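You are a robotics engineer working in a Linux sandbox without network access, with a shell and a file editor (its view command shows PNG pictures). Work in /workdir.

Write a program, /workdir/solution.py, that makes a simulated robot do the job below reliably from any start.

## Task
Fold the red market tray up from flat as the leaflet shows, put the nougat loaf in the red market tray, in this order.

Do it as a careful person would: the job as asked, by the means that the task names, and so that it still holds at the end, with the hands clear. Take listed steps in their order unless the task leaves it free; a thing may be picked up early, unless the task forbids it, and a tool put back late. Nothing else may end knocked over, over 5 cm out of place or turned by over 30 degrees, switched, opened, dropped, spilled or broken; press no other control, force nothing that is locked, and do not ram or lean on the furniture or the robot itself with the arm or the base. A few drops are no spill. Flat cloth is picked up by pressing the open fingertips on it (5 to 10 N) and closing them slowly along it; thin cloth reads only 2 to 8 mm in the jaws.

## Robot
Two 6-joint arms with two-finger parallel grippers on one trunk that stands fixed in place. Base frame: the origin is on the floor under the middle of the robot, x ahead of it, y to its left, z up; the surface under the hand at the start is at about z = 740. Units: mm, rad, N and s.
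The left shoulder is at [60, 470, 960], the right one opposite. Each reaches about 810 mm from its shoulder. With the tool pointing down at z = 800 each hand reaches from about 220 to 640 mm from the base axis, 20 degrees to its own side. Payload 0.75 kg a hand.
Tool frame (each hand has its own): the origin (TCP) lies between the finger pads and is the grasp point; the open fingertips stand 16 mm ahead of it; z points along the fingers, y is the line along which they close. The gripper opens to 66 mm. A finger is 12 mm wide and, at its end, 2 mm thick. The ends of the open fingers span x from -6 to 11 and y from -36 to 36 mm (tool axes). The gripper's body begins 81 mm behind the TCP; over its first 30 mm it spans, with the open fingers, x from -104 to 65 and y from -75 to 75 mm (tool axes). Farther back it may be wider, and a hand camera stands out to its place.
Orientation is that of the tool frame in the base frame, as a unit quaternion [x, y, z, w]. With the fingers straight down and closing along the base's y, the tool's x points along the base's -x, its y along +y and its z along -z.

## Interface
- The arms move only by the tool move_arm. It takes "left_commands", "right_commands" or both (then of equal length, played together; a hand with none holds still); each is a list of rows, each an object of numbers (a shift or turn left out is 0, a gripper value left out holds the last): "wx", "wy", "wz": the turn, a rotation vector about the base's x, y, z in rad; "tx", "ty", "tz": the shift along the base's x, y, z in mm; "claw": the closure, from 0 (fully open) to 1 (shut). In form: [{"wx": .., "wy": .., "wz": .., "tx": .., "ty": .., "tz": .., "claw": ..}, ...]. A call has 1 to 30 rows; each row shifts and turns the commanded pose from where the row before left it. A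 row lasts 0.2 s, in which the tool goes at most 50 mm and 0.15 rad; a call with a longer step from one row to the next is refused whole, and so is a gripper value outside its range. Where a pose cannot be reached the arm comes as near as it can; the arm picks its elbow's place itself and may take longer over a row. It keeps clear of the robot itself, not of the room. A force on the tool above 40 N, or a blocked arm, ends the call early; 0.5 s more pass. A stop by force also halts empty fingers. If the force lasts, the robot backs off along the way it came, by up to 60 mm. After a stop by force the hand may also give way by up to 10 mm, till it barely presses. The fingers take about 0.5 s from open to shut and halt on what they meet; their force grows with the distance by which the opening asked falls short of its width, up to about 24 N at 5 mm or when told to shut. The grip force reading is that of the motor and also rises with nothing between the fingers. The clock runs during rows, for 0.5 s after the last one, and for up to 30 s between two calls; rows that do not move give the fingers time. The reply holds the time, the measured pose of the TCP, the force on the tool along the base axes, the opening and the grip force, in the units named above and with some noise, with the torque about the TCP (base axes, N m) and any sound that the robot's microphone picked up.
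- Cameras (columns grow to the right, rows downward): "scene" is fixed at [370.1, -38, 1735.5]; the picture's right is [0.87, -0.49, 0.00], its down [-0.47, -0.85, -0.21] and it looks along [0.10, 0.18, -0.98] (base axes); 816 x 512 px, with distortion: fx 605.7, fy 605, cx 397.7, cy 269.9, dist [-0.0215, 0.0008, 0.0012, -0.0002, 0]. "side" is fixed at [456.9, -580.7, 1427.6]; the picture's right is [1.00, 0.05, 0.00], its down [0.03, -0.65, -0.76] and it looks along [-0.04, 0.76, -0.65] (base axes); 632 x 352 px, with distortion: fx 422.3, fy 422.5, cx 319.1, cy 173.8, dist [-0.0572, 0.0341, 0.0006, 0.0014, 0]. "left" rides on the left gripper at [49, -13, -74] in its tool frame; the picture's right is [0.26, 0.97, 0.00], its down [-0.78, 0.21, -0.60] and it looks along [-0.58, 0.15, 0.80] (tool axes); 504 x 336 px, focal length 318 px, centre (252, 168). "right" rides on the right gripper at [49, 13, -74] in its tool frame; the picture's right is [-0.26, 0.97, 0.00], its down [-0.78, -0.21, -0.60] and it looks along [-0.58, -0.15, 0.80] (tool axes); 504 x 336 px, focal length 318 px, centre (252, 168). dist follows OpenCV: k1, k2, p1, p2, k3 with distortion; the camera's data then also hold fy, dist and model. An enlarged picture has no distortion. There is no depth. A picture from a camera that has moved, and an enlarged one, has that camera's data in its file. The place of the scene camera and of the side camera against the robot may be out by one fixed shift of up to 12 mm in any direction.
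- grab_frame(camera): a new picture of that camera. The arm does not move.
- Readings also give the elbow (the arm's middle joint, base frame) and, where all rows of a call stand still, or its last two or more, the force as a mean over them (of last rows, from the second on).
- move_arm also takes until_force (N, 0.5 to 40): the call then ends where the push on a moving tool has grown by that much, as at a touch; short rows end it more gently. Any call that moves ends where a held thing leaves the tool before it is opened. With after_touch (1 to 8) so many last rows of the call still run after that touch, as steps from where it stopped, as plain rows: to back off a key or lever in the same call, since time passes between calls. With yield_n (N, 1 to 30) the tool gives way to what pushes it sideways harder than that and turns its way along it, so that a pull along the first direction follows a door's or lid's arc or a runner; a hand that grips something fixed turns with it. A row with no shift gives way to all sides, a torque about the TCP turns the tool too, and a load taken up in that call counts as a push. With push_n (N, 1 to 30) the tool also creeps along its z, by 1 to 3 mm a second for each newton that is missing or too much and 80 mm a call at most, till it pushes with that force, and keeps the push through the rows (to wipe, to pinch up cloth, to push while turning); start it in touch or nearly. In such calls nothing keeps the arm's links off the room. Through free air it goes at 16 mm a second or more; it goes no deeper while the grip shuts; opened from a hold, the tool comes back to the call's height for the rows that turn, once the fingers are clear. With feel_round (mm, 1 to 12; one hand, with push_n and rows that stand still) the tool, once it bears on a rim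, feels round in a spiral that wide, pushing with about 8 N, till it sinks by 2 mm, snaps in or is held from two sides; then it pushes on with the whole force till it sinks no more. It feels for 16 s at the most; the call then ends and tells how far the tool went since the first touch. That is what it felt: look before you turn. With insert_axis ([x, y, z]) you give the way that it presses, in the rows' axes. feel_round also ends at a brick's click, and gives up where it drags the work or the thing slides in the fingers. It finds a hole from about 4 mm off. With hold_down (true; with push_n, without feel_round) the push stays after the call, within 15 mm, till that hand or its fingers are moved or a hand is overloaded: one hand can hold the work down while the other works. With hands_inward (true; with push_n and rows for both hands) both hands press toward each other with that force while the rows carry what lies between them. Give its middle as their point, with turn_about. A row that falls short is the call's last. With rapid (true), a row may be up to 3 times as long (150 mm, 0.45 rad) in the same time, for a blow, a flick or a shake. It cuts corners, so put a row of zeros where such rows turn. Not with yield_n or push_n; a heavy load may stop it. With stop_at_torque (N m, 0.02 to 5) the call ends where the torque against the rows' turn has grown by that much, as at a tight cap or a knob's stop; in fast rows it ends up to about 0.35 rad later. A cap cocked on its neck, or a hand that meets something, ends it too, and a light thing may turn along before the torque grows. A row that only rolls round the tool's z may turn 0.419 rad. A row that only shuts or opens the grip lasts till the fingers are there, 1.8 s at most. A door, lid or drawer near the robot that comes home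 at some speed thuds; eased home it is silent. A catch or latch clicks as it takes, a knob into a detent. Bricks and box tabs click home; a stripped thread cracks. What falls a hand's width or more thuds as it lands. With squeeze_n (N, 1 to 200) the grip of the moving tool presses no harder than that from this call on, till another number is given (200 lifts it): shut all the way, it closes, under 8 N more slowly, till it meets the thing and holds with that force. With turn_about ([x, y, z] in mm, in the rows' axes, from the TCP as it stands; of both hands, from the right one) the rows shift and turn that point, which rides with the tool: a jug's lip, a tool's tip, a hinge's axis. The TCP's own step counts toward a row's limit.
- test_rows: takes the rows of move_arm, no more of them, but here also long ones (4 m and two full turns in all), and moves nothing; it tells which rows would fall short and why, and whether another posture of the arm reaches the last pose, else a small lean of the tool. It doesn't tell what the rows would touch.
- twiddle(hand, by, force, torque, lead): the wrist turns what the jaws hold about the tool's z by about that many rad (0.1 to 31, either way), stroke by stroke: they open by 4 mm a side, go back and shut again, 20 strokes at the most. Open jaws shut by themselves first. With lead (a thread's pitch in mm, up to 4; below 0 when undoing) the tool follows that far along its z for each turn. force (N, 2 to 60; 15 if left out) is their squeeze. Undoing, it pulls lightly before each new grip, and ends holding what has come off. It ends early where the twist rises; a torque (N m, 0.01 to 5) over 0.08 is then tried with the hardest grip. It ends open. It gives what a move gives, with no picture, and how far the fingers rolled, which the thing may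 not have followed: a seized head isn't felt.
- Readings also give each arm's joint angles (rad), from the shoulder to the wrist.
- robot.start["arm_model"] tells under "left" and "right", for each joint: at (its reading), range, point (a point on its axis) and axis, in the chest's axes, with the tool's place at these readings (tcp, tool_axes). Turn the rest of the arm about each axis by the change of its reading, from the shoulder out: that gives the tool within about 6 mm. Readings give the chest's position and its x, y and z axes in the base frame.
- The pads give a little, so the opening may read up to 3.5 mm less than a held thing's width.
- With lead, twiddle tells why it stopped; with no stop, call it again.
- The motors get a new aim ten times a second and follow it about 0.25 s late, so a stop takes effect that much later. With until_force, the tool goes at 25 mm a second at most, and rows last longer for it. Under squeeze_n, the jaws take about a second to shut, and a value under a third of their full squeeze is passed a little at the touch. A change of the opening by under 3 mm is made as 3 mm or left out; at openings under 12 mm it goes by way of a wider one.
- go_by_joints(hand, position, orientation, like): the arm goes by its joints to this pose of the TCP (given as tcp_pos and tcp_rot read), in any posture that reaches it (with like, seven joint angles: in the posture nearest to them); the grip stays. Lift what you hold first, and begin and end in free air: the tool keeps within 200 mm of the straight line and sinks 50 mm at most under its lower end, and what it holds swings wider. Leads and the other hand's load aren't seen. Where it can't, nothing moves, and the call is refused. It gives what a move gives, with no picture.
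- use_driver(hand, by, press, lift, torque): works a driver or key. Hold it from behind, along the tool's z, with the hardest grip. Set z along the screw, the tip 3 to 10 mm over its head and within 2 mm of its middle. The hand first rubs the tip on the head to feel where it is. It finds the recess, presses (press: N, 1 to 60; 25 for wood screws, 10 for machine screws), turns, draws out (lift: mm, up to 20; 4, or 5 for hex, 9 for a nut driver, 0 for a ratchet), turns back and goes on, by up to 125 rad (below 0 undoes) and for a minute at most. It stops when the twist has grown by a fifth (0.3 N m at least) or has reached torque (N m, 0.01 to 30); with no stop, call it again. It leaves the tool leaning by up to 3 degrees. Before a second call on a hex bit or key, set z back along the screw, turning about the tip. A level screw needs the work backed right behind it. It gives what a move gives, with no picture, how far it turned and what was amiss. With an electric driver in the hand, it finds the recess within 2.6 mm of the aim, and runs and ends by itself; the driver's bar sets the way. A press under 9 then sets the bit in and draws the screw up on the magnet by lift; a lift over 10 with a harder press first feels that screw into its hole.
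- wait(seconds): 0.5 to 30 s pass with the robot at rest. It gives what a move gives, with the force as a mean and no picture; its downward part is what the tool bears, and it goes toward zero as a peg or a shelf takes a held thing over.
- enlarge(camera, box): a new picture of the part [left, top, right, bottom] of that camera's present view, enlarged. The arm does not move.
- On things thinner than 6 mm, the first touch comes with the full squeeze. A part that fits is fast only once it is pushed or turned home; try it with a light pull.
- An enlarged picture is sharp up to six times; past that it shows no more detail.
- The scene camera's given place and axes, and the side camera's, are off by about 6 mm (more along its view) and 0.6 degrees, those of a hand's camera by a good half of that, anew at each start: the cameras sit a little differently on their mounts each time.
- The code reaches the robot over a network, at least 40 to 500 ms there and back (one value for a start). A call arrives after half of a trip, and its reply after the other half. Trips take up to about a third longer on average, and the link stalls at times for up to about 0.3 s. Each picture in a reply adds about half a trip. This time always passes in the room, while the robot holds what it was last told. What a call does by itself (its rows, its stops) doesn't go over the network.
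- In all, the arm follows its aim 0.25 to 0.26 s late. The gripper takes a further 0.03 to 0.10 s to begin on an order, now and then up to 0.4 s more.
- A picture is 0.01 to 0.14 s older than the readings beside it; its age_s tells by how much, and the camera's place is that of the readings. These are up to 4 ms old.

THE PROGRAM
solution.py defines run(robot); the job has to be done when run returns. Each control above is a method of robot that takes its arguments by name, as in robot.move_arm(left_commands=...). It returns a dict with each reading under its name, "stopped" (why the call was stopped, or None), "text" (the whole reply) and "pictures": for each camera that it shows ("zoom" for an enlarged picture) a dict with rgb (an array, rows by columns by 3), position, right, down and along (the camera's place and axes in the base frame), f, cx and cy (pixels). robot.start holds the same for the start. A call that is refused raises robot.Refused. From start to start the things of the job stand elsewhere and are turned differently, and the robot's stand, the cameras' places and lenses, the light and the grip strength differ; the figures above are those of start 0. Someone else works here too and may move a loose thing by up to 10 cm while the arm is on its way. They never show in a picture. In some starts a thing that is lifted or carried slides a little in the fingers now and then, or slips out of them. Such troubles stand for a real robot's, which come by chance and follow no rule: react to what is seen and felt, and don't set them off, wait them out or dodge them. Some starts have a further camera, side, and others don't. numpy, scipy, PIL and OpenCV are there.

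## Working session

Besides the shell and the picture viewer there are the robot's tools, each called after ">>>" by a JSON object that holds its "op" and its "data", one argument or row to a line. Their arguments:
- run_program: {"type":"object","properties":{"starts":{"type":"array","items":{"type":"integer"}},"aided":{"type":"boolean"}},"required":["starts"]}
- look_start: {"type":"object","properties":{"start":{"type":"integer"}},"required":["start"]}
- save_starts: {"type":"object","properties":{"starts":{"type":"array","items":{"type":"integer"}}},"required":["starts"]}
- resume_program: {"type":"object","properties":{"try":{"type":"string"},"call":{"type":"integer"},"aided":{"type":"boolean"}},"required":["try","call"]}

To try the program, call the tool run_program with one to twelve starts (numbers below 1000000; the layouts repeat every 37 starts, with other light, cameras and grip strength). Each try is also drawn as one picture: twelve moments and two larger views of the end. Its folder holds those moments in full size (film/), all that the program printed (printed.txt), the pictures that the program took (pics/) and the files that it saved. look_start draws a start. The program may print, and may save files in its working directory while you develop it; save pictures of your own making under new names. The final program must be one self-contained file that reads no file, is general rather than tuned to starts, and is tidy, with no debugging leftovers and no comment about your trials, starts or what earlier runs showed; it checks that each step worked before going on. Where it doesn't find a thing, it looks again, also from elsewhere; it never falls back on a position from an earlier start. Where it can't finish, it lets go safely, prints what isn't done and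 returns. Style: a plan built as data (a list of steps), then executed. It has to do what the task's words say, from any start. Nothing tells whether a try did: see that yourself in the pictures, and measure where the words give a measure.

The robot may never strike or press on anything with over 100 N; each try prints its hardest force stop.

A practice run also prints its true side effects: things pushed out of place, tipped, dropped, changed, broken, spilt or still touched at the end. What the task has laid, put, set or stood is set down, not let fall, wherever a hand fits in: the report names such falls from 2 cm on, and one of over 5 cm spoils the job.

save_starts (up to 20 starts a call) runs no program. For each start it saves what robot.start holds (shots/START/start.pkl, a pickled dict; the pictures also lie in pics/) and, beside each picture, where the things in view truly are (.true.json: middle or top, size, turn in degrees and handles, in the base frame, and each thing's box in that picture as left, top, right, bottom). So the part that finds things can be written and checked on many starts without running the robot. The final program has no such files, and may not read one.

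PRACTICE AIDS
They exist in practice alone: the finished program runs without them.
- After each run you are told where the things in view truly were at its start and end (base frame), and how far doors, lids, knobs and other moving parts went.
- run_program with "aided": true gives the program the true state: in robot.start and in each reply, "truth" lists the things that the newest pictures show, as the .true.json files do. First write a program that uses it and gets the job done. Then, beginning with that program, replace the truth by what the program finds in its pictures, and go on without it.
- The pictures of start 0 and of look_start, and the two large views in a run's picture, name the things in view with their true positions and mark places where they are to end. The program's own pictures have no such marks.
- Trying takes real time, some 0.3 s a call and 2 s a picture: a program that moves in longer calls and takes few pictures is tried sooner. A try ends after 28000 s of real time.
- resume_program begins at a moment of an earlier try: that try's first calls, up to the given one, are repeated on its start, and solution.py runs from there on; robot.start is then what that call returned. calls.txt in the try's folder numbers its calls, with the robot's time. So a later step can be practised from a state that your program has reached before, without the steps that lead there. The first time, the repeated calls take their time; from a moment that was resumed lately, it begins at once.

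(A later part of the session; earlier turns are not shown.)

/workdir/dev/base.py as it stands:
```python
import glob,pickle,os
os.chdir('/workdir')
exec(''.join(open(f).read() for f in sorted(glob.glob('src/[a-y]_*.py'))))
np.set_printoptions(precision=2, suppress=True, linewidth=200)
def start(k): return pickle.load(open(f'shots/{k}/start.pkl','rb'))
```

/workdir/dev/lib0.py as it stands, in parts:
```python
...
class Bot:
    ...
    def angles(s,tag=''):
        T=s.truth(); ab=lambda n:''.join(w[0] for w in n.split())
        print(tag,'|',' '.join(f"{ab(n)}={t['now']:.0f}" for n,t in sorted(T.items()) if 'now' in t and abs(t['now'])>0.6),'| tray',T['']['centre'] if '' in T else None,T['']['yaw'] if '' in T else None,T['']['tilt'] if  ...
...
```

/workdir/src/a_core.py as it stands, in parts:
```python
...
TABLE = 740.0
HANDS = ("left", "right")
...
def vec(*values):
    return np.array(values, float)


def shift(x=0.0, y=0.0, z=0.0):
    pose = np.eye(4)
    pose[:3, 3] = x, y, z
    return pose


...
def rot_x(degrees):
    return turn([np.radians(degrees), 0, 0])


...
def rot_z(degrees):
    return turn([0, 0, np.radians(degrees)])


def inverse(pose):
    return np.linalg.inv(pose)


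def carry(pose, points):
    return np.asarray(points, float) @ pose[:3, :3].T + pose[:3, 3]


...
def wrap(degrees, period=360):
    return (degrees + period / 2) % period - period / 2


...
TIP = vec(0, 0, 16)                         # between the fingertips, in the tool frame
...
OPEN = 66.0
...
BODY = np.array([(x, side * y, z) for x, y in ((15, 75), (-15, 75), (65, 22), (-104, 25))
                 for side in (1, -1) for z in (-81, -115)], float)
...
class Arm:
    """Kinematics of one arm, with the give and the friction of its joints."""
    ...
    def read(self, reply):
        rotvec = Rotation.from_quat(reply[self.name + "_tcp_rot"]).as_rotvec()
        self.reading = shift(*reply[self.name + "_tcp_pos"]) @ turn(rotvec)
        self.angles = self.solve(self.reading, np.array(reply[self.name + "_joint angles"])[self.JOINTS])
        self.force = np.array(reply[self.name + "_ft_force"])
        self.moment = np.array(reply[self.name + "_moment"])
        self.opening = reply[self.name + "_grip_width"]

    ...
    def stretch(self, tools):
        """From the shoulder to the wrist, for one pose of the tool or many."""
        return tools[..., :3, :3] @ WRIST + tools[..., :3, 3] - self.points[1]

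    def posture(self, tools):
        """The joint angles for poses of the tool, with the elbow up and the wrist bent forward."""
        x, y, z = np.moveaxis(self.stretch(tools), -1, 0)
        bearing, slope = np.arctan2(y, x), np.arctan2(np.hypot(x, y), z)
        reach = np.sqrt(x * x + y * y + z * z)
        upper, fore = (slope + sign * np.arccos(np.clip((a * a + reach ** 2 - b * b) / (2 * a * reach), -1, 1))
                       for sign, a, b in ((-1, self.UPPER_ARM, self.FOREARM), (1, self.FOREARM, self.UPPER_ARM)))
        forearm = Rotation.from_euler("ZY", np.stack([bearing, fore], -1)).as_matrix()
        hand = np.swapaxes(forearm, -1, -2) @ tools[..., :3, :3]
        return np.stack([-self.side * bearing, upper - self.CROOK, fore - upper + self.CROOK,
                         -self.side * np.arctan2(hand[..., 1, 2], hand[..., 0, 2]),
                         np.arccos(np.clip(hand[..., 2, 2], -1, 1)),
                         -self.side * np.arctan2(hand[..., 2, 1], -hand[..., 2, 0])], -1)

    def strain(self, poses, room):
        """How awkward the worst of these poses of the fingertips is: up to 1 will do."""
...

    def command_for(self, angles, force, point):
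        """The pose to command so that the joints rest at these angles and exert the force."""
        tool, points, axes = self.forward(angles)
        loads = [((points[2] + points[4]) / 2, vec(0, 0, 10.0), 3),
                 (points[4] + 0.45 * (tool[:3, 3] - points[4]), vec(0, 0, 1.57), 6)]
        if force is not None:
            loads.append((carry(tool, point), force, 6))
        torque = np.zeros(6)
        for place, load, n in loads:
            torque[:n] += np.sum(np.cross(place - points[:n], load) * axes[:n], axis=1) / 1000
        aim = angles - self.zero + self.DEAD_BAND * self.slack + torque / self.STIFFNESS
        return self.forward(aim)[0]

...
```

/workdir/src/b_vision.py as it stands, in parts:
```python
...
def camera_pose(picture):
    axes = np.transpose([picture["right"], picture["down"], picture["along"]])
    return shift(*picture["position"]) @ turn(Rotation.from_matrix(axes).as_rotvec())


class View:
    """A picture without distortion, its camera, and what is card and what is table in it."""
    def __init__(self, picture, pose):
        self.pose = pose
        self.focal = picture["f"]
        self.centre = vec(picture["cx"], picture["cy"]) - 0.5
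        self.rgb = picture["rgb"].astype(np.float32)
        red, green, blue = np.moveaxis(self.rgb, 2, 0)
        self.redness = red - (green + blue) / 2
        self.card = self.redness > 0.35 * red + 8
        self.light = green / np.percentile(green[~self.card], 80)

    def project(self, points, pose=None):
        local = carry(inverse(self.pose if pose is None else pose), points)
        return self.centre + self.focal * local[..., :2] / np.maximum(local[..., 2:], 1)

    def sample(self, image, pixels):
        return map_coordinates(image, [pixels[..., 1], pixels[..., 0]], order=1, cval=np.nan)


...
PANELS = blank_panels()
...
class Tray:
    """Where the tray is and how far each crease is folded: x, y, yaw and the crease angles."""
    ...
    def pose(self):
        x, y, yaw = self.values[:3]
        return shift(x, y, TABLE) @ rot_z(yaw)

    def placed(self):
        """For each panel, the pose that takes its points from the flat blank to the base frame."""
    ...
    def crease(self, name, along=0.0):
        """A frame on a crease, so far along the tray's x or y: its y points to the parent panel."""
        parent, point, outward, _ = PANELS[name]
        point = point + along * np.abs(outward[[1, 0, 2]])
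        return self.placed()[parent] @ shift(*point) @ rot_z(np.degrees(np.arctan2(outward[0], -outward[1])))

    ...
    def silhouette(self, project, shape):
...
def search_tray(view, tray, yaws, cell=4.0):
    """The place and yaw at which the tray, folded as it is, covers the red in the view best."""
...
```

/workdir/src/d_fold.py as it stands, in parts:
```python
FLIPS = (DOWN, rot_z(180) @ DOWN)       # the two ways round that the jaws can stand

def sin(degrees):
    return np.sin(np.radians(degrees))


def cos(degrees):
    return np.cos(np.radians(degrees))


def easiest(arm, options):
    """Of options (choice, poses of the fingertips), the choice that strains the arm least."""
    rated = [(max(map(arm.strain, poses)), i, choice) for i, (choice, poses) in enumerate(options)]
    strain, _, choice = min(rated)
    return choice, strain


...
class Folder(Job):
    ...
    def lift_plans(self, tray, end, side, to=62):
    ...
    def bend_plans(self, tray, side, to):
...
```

```bash
cd /workdir && cat > dev/q4.py <<'E'
exec(open('/workdir/dev/base.py').read())
import sys
class Room:
    def __init__(s,x,y,yaw,edge): s.edge=edge; s.to=inverse(shift(x,y,TABLE)@rot_z(yaw+90)@shift(-96.5,0,0))
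    def leaflet(s,p):
        back,along,up=np.moveaxis(carry(s.to,p),-1,0); return np.maximum.reduce([up*sin(30)-back*cos(30),np.abs(along)-210,up-265])
    def clearance(s,p): return np.minimum(s.leaflet(p),np.maximum(p[...,0]-190,p[...,2]-835))
rooms={31:Room(592,135,-80,190),20:Room(604,266,-95,190),8:Room(850,130,-97,313)}
s=start(0); arms={n:Arm(n,s) for n in HANDS}
def pinch_plans(tray,end,side):
    fr=tray.crease(('ear',end,side),68*side)
    for flip in FLIPS: yield flip,[fr@shift(0,OPEN/2-53,-1)@rot_x(r)@flip for r in (0,-45)]
def best(arm,plans,room): return min(arm.strain(p,room) for _,p in plans)
def corners(tray): return np.concatenate([carry(P,np.c_[PANELS[n].corners,np.zeros(len(PANELS[n].corners))]) for n,P in tray.placed().items()])
if __name__=='__main__':
  for k,room in rooms.items():
    for name,side in(('far',-1),('near',1)):
      for kind in('pinch','lift','bend'):
        print(k,name,kind)
        for x in (300,320,340,360,380,400,420,440):
            row=[]
            for y in (0,40,80,120,160,200,240,280,320):
                t=Tray([x,y,90]+[0]*12)
                if side==1: t['wall',-1]=77
                if room.leaflet(corners(t)).min()<10 or x<room.edge+70: row.append('  . '); continue
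                a=arms['left']
                if kind=='pinch': v=best(a,pinch_plans(t,1,side),room)
                if kind=='lift': t['ear',1,side]=24; v=best(a,Folder.lift_plans(None,t,1,side),room)
                if kind=='bend': t['wall',side]=29; v=best(a,Folder.bend_plans(None,t,side,131),room)
                row.append('%4.1f'%v)
            if any('  . '!=r for r in row) and (k!=20): print('  ',x,' '.join(row))
E
python3 dev/q4.py | grep -v '^20'
```

```text
31 far pinch
   300  1.4  1.1  0.8  0.8  0.8  0.8  0.8  0.9  1.0
   320  1.6  1.2  0.8  0.8  0.8  0.8  0.9  1.0  1.1
   340  1.7  1.3  0.9  0.8  0.8  0.8  0.9  1.0  1.1
   360  1.8  1.5  1.1  0.8  0.9   .    .   1.3  1.1
   380  2.0  1.6   .    .    .    .    .    .    . 
31 far lift
   300  1.8  1.7  1.6  1.5  1.3  1.2  1.2  1.2  1.1
   320  1.7  1.6  1.5  1.4  1.2  1.1  1.1  1.0  0.9
   340  1.6  1.5  1.7  1.6  1.5  1.2  0.9  0.9  0.8
   360  1.8  1.7  1.6  1.8  1.6   .    .   0.7  0.6
   380  1.8  1.9   .    .    .    .    .    .    . 
31 far bend
   300  1.2  1.2  1.2  1.2  1.2  1.2  1.2  1.2  1.2
   320  1.2  1.1  1.1  1.2  1.3  1.3  1.3  1.4  1.6
   340  1.5  1.6  1.5  1.7  1.6  1.8  1.7  1.7  1.5
   360  1.8  1.8  1.9  1.9  2.0   .    .   1.7  1.5
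   380  2.3  2.2   .    .    .    .    .    .    . 
31 near pinch
   300  1.9  1.9  1.9  1.9  1.9  1.9  1.9  1.9  1.9
   320  1.4  1.4  1.4  1.4  1.4  1.4  1.4  1.4  1.4
   340  0.9  0.9  0.9  0.9  0.9  0.9  1.0  1.1  1.2
   360  1.0  0.8  0.8  0.8  0.8  0.8  0.9  1.0  1.0
   380  1.1  0.8  0.8  0.8  0.8  0.8  0.9  0.9  0.9
   400  1.2  0.8  0.8  0.8  0.8   .    .   0.8  0.9
   420  1.4   .    .    .    .    .    .    .    . 
31 near lift
   300  2.1  2.1  2.1  2.1  2.1  2.1  2.1  2.1  2.1
   320  2.1  2.1  2.1  2.1  2.1  2.1  2.1  2.1  2.1
   340  1.8  1.7  1.6  1.6  1.6  1.7  1.6  1.6  1.6
   360  1.7  1.6  1.6  1.6  1.6  1.6  1.6  1.6  1.6
   380  1.3  1.3  1.3  1.3  1.3  1.3  1.3  1.3  1.3
   400  1.2  1.2  1.2  1.2  1.2   .    .   1.2  1.2
   420  1.3   .    .    .    .    .    .    .    . 
31 near bend
   300  2.5  2.5  2.5  2.5  2.5  2.5  2.5  2.5  2.5
   320  2.5  2.5  2.5  2.5  2.5  2.5  2.5  2.5  2.5
   340  2.4  2.4  2.4  2.4  2.4  2.4  2.4  2.4  2.4
   360  1.9  1.9  1.9  1.9  1.9  1.9  1.9  1.9  1.9
   380  1.8  1.8  1.8  1.8  1.8  1.8  1.8  1.8  1.8
   400  1.4  1.4  1.4  1.4  1.4   .    .   1.4  1.4
   420  1.1   .    .    .    .    .    .    .    . 
8 far pinch
   400  2.1  1.8  1.4  1.1  0.8  0.8  0.8  0.8  0.8
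   420  2.3  1.9  1.6  1.2  0.9  0.8  0.8  0.8  0.8
   440  2.4  2.1  1.7  1.4  1.1  0.8  0.8  0.8  0.8
8 far lift
   400  1.2  1.2  1.1  1.0  0.9  0.8  0.7  0.5  0.4
   420  1.1  1.1  1.0  0.9  0.9  0.7  0.6  0.6  0.6
   440  1.3  1.1  1.0  0.9  0.8  0.8  0.8  0.7  0.6
8 far bend
   400  1.7  1.6  1.5  1.6  1.4  1.2  1.1  1.1  1.0
   420  1.9  1.7  1.7  1.8  1.6  1.4  1.3  1.3  1.2
   440  2.1  1.9  1.9  1.8  1.8  1.6  1.5  1.4  1.3
8 near pinch
   400  1.2  0.8  0.8  0.8  0.8  0.8  0.8  0.8  0.9
   420  1.4  1.0  0.8  0.8  0.8  0.8  0.8  0.8  0.8
   440  1.5  1.1  0.8  0.8  0.8  0.8  0.8  0.8  0.8
8 near lift
   400  1.2  1.2  1.2  1.2  1.2  1.2  1.2  1.2  1.2
   420  1.2  1.2  1.2  1.1  1.1  1.1  1.2  1.2  1.1
   440  1.2  1.2  1.1  1.0  1.1  1.1  1.1  1.1  1.0
8 near bend
   400  1.4  1.4  1.4  1.4  1.4  1.4  1.4  1.4  1.4
   420  1.1  1.1  1.1  0.9  0.9  0.9  0.9  0.9  0.9
   440  1.2  1.2  1.3  1.0  0.8  0.8  0.8  0.5  0.6
```

```bash
cd /workdir
python3 - <<'E'
s=open('/workdir/src/a_core.py').read()
old=s[s.index("        forearm = Rotation.from_euler"):s.index('    def command_for(')]
new='''        hand = spun(-fore, 1) @ spun(-bearing, 2) @ tools[..., :3, :3]
        return np.stack([-self.side * bearing, upper - self.CROOK, fore - upper + self.CROOK,
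                         -self.side * np.arctan2(hand[..., 1, 2], hand[..., 0, 2]),
                         np.arccos(np.clip(hand[..., 2, 2], -1, 1)),
                         -self.side * np.arctan2(hand[..., 2, 1], -hand[..., 2, 0])], -1)

    def strain(self, poses, room):
        """How awkward each of these poses of the fingertips is: up to 1 will do."""
        tools = np.array(poses) @ shift(*-TIP)
        reach = np.linalg.norm(self.stretch(tools), axis=-1)
        roll, bend, spin = np.moveaxis(np.abs(self.posture(tools)[..., 3:]), -1, 0)
        body = carry(tools, BODY)
        return np.max([(reach - 480) / 85, (360 - reach) / 120, (1 - bend) / 0.65, (bend - 1.6) / 0.5,
                       roll - 1, (spin - 1.8) / 1.1, (55 - room.clearance(body).min(axis=-1)) / 40,
                       (TABLE + 40 - body[..., 2].min(axis=-1)) / 32], axis=0)

'''
s=s.replace(old,new)
s=s.replace('''def carry(pose, points):
    return np.asarray(points, float) @ pose[:3, :3].T + pose[:3, 3]
''','''def spun(radians, axis):
    """Rotation matrices about a coordinate axis, for an array of angles."""
    i, j = (axis + 1) % 3, (axis + 2) % 3
    matrices = np.zeros(np.shape(radians) + (3, 3))
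    matrices[..., axis, axis] = 1
    matrices[..., i, i] = matrices[..., j, j] = np.cos(radians)
    matrices[..., j, i], matrices[..., i, j] = np.sin(radians), -np.sin(radians)
    return matrices


def on_table(places):
    """The poses of things that stand at these places (x, y, yaw)."""
    places = np.asarray(places, float)
    poses = np.zeros(places.shape[:-1] + (4, 4)) + shift(0, 0, TABLE)
    poses[..., :3, :3], poses[..., :2, 3] = spun(np.radians(places[..., 2]), 2), places[..., :2]
    return poses


def grid(*axes):
    return np.stack(np.meshgrid(*axes, indexing="ij"), axis=-1)


def carry(pose, points):
    """Points moved by one pose, or the same list of points by each of many."""
    origin = pose[:3, 3] if pose.ndim == 2 else pose[..., None, :3, 3]
    return np.asarray(points, float) @ np.swapaxes(pose[..., :3, :3], -1, -2) + origin
''')
s=s.replace('''def shift(x=0.0''','''def sin(degrees):
    return np.sin(np.radians(degrees))


def cos(degrees):
    return np.cos(np.radians(degrees))


def shift(x=0.0''')
open('/workdir/src/a_core.py','w').write(s)
s=open('/workdir/src/d_fold.py').read()
a=s.index('def sin('); b=s.index('def easiest'); open('/workdir/src/d_fold.py','w').write(s[:a]+s[b:])
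E
cat > src/b_z_room.py <<'E'


# ---------------------------------------------------------------- the room

PLATFORM_FRONT, PLATFORM_TOP, PLATFORM_UNDERSIDE = 190.0, 835.0, 772.0      # of the robot's own platform
LOAF = vec(144, 54, 34)
LEAFLET_HALF_WIDTH, LEAFLET_HEIGHT, LEAFLET_LEAN = 210.0, 265.0, 30.0
# The two dark red drawings on the leaflet: to the right of and up from the middle of its foot.
DRAWINGS = ([(50, 33), (188, 33), (188, 113), (50, 113)],
            [(-3, 31), (37, 54), (38, 82), (-54, 124), (-96, 103), (-95, 76)])


class Room:
    """What the hands and the tray have to keep clear of. Places are (x, y, yaw)."""

    def __init__(self):
        self.near_edge = PLATFORM_FRONT
        self.leaflet = None         # the middle of its foot; its x points to the back
        self.loaf = None

    def clearance(self, points):
        """About how far each point is from the nearest obstacle."""
        x, z = points[..., 0], points[..., 2]
        gaps = [np.max([x - PLATFORM_FRONT, z - PLATFORM_TOP, PLATFORM_UNDERSIDE - z], axis=0)]
        if self.leaflet is not None:
            back, along, up = np.moveaxis(carry(inverse(on_table(self.leaflet)), points), -1, 0)
            gaps.append(np.max([up * sin(LEAFLET_LEAN) - back * cos(LEAFLET_LEAN),
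                                np.abs(along) - LEAFLET_HALF_WIDTH, up - LEAFLET_HEIGHT], axis=0))
        if self.loaf is not None:
            local = carry(inverse(on_table(self.loaf) @ shift(0, 0, LOAF[2] / 2)), points)
            gaps.append(np.max(np.abs(local) - LOAF / 2, axis=-1))
        return np.min(gaps, axis=0)


def edge_pairs(corners, gap, count):
    """For each edge of an anticlockwise polygon, points just inside it and just outside it."""
    corners = np.array(corners, float)
    edges = np.roll(corners, -1, axis=0) - corners
    outward = edges[:, ::-1] * (1, -1) / np.linalg.norm(edges, axis=1)[:, None]
    points = corners[:, None] + edges[:, None] * np.linspace(0.1, 0.9, count)[:, None]
    return np.array([points - gap * outward[:, None], points + gap * outward[:, None]])


def best_place(view, image, pairs, score, axes):
    """Of a grid of places, the one at which the image steps down best across a thing's edges."""
    places = grid(*axes).reshape(-1, 3)
    scores = []
    for some in np.array_split(places, len(places) // 5000 + 1):
        pixels = view.project(carry(on_table(some), pairs.reshape(-1, 3))).astype(np.float32)
        values = cv2.remap(image, pixels, None, cv2.INTER_LINEAR, borderMode=cv2.BORDER_REPLICATE)
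        scores.append(score(*np.moveaxis(values.reshape(-1, *pairs.shape[:-1]), 1, 0)))
    scores = np.concatenate(scores)
    return places[scores.argmax()], scores.max()


def around(place, span, step):
    return [np.arange(-span, span + step / 2, step) + value for value in place]


def find_leaflet(view, tray):
    """The leaflet's place, by its two dark drawings, and how well they show (up to 1)."""
    blank = cv2.dilate(tray.silhouette(view.project, view.card.shape), np.ones((7, 7)))
    image = cv2.blur(np.float32(view.card & (blank == 0)), (3, 3))

    def pairs(gap):
        right, up = np.moveaxis(np.concatenate([edge_pairs(corners, gap, 3) for corners in DRAWINGS], axis=1), -1, 0)
        return np.stack([up * sin(LEAFLET_LEAN), -right, up * cos(LEAFLET_LEAN)], axis=-1)

    def score(inside, outside):
        return (inside - outside).mean(axis=(1, 2))

    axes = np.arange(400, 900, 10), np.arange(-250, 550, 10), np.arange(-30, 31, 6)
    place, quality = best_place(view, image, pairs(9), score, axes)
    return best_place(view, image, pairs(2.5), score, around(place, 9, 1))[0], quality


def find_near_edge(view):
    """The table's edge on the robot's side: where the picture turns dark going towards the robot."""
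    xs = np.arange(400, PLATFORM_FRONT, -4)
    pixels = view.project(grid(xs, np.arange(-200, 400, 10), [TABLE])[:, :, 0])
    dark = view.sample(np.float32((view.light < 0.55) & (view.rgb[..., 0] < 0.7 * view.table)), pixels)
    shares = np.nansum(dark, axis=1) / np.maximum(np.isfinite(dark).sum(axis=1), 1)
    beyond = np.flatnonzero(np.convolve(shares > 0.6, np.ones(4), "valid") == 4)
    return float(xs[beyond[0]]) if len(beyond) else PLATFORM_FRONT


def find_loaf(view, axes):
    """The loaf's place on a grid, by its pale top, and the contrast of its edges."""
    image = cv2.blur(np.minimum(view.rgb[..., 0], 1.15 * view.rgb[..., 1]) / view.table, (2, 2), anchor=(0, 0))
    image = cv2.GaussianBlur(np.minimum(view.rgb[..., 0], 1.15 * view.rgb[..., 1]) / view.table, (3, 3), 0.6)

    def pairs(gap):
        flat = edge_pairs(LOAF[:2] / 2 * [(1, 1), (-1, 1), (-1, -1), (1, -1)], gap, 5)
        return np.concatenate([flat, np.full(flat.shape[:-1] + (1,), LOAF[2])], axis=-1)

    def score(inside, outside):
        steps = np.minimum(inside.min(axis=(1, 2))[:, None, None] - outside, 0.25).mean(axis=2)
        return (steps.mean(axis=1) + steps.min(axis=1)) / 2

    def sharpness(inside, outside):
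        return np.minimum(inside - outside, 0.25).mean(axis=(1, 2))

    place, contrast = best_place(view, image, pairs(6), score, axes)
    place = best_place(view, image, pairs(3), sharpness, around(place, 6, 1))[0]
    return best_place(view, image, pairs(1.5), sharpness, around(place, 2, 0.5))[0], contrast
E
sed -i '/cv2.blur(np.minimum(view.rgb/d' src/b_z_room.py
python3 - <<'E'
s=open('/workdir/src/b_vision.py').read()
s=s.replace('''        self.light = green / np.percentile(green[~self.card], 80)
''','''        self.table = np.percentile(green[~self.card], 80)
        self.light = green / self.table
''').replace('''        x, y, yaw = self.values[:3]
        return shift(x, y, TABLE) @ rot_z(yaw)
''','''        return on_table(self.values[:3])
''')
open('/workdir/src/b_vision.py','w').write(s)
E
cat >> dev/base.py <<'E'
import json
def things(k): return {t['name']:t for t in json.load(open(f'shots/{k}/pics/000_scene.true.json'))['things']}
def view0(k):
    c=start(k)['pictures']['scene']; K=np.array([[c['f'],0,c['cx']-.5],[0,c['fy'],c['cy']-.5],[0,0,1.]]); K2=K.copy(); K2[1,1]=c['f']
    return View(dict(c,rgb=cv2.undistort(np.ascontiguousarray(c['rgb']),K,np.array(c['dist']),None,K2)),camera_pose(c))
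E
cat > dev/q5.py <<'E'
exec(open('/workdir/dev/base.py').read())
import time
R={}
for k in range(37):
    v=view0(k); T=things(k); t0=time.time()
    tray,sc=search_tray(v,Tray([400,100]+[0]*13),np.arange(0,180,4)); t1=time.time()
    lf,q=find_leaflet(v,tray); t2=time.time(); e=find_near_edge(v)
    lo,c=find_loaf(v,(np.arange(250,720,6),np.arange(-480,150,6),np.arange(0,180,5))); t3=time.time()
    s='%2d tray %.2f leaf %s %.2f'%(k,sc,lf,q)
    if 'leaflet' in T:
        t=T['leaflet']; P=on_table([*t['centre'][:2],t['yaw']+90])@shift(-96.5,0,0); s+=' d%s'%np.round(lf-[*P[:2,3],t['yaw']+90])
    t=T['nougat loaf']; d=lo-[*t['centre'][:2],t['yaw']]; d[2]=wrap(d[2],180)
    t=T['red market tray']; dt=tray.values[:2]-t['centre'][:2]
    print(s,'edge',e,'loaf',d,'%.2f'%c,'dtray',dt, '%.1f %.1f %.1f'%(t1-t0,t2-t1,t3-t2) if k<2 else '')
    R[k]=dict(leaflet=lf.tolist(),edge=e)
json.dump(R,open('dev/rooms.json','w'))
E
python3 dev/q5.py
```

```text
 0 tray 0.86 leaf [714. 198.  20.] 0.85 edge 272.0 loaf [13.  4. -1.] 0.06 dtray [14.  5.] 0.3 0.5 1.7
 1 tray 0.84 leaf [619. -11.  16.] 0.91 d[-2.  3.  0.] edge 256.0 loaf [-186.  273.  -73.] 0.04 dtray [-1. 12.] 0.3 0.4 1.4
 2 tray 0.78 leaf [695. 271.  15.] 0.80 edge 300.0 loaf [-6. 16.  0.] 0.25 dtray [-8. 23.] 
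 3 tray 0.89 leaf [684. 146.  -5.] 0.85 d[ -7. -12.   0.] edge 308.0 loaf [ 205.  -250.    81.5] 0.04 dtray [ 0. -5.] 
 4 tray 0.80 leaf [729.  78.  -2.] 0.92 edge 248.0 loaf [-3.5 -6.   0.5] 0.25 dtray [-8. -4.] 
 5 tray 0.89 leaf [603.  53.  -8.] 0.91 d[1. 8. 1.] edge 190.0 loaf [ -8. 146. -11.] 0.04 dtray [ 9. 16.] 
 6 tray 0.82 leaf [573.  46.  16.] 0.68 d[-2. -7. -1.] edge 190.0 loaf [-91.5 300.  -82.5] 0.06 dtray [2. 1.] 
 7 tray 0.83 leaf [539.  58.   1.] 0.96 d[-30.  -3.   1.] edge 190.0 loaf [ -87.  -121.5  -63.5] 0.07 dtray [-22.   4.] 
 8 tray 0.87 leaf [773. 149.  -8.] 0.79 edge 312.0 loaf [ 4.  -6.5  0.5] 0.25 dtray [ 5. -6.] 
 9 tray 0.89 leaf [684.  -5.   1.] 0.91 edge 264.0 loaf [-224.5  -39.5   14. ] 0.05 dtray [  8. -10.] 
10 tray 0.87 leaf [526. 130.   9.] 0.94 d[2. 3. 5.] edge 190.0 loaf [ -63.5 -241.   -84. ] 0.04 dtray [ 1. 12.] 
11 tray 0.93 leaf [664. 129.  -7.] 0.92 edge 256.0 loaf [-139.  -392.5  -52. ] 0.04 dtray [0. 2.] 
12 tray 0.79 leaf [624. 211.  14.] 0.85 d[-4. -7.  2.] edge 260.0 loaf [6.5 2.  0. ] 0.25 dtray [ 2. -2.] 
13 tray 0.89 leaf [619. 205.  -6.] 0.93 d[-0. -6.  0.] edge 212.0 loaf [299.  180.   26.5] 0.07 dtray [ 5. -2.] 
14 tray 0.83 leaf [602.  -9.   2.] 0.83 d[12. -5.  6.] edge 220.0 loaf [ 118.  -233.   -27.5] 0.04 dtray [15.  4.] 
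15 tray 0.83 leaf [674.   6.   6.] 0.91 edge 212.0 loaf [-198.    -6.    80.5] 0.04 dtray [5. 7.] 
16 tray 0.81 leaf [555. 188.  14.] 0.89 d[-1. -3.  1.] edge 190.0 loaf [ -26.5 -294.5   79. ] 0.04 dtray [0. 8.] 
17 tray 0.80 leaf [698. 164.  -3.] 0.86 edge 256.0 loaf [-130.   221.5  -53. ] 0.04 dtray [ 0. -5.] 
18 tray 0.77 leaf [643.  45.  11.] 0.80 d[-13.  -2.   2.] edge 204.0 loaf [ -73.5 -162.    38.5] 0.04 dtray [-7.  3.] 
19 tray 0.88 leaf [591. 165.   7.] 0.74 d[ -3. -25.   1.] edge 212.0 loaf [  6.  -21.5   0.5] 0.25 dtray [  3. -21.] 
20 tray 0.85 leaf [484. 268.  -4.] 0.68 d[-24.  -6.   1.] edge 190.0 loaf [182.  228.5 -87. ] 0.06 dtray [-17.  -4.] 
21 tray 0.94 leaf [750.  82.  10.] 0.94 edge 296.0 loaf [-6.   5.5  0. ] 0.25 dtray [-7.  9.] 
22 tray 0.79 leaf [702.  83.  15.] 0.87 edge 272.0 loaf [  15.  -217.    19.5] 0.05 dtray [17. -1.] 
23 tray 0.90 leaf [615. 149.  -3.] 0.94 d[  9. -12.   0.] edge 220.0 loaf [-149.5   11.    59. ] 0.06 dtray [15. -1.] 
24 tray 0.92 leaf [663. 105.  -8.] 0.84 edge 240.0 loaf [-15.5  -8.5   0.5] 0.25 dtray [-18.  -9.] 
25 tray 0.93 leaf [686.  16.   3.] 0.84 d[ 8. -1.  0.] edge 216.0 loaf [9.5 4.5 0.5] 0.25 dtray [11. 11.] 
26 tray 0.82 leaf [729. -12.  11.] 0.86 edge 276.0 loaf [15. -3.  1.] 0.25 dtray [14. -9.] 
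27 tray 0.84 leaf [581. 232.   1.] 0.58 d[-6. -7.  1.] edge 190.0 loaf [ 15.  191.5  25.5] 0.03 dtray [-1.  2.] 
28 tray 0.91 leaf [734. -14.  -1.] 0.96 edge 252.0 loaf [ 67.  173.5  87. ] 0.04 dtray [-3.  5.] 
29 tray 0.77 leaf [637. 145. -12.] 0.89 d[ -2. -11.   1.] edge 212.0 loaf [ 5.  -5.5  0. ] 0.25 dtray [ 4. -6.] 
30 tray 0.78 leaf [616. 230.  12.] 0.94 d[-1. -6.  1.] edge 260.0 loaf [ 149. -240.   73.] 0.04 dtray [2. 6.] 
31 tray 0.90 leaf [500. 116.  13.] 0.90 d[ 3. -2.  3.] edge 190.0 loaf [ 105.5 -203.5  -15. ] 0.06 dtray [7. 8.] 
32 tray 0.91 leaf [689. -89.   9.] 0.87 edge 364.0 loaf [ 8.  -5.  -0.5] 0.25 dtray [9. 3.] 
33 tray 0.79 leaf [615.  60.   9.] 0.85 edge 376.0 loaf [-8.5 -4.  -0.5] 0.25 dtray [-7. -1.] 
34 tray 0.84 leaf [612. 156. -13.] 0.80 d[-12.  -3.   0.] edge 248.0 loaf [-8.   2.5  0.5] 0.25 dtray [-9.  2.] 
35 tray 0.91 leaf [657. 295.  -5.] 0.92 d[-2.  1.  1.] edge 264.0 loaf [  83.  -160.   -74.5] 0.06 dtray [6. 8.] 
36 tray 0.84 leaf [743.  93.  -1.] 0.88 edge 264.0 loaf [-244.   228.5   18. ] 0.07 dtray [ 6. -4.] 
```

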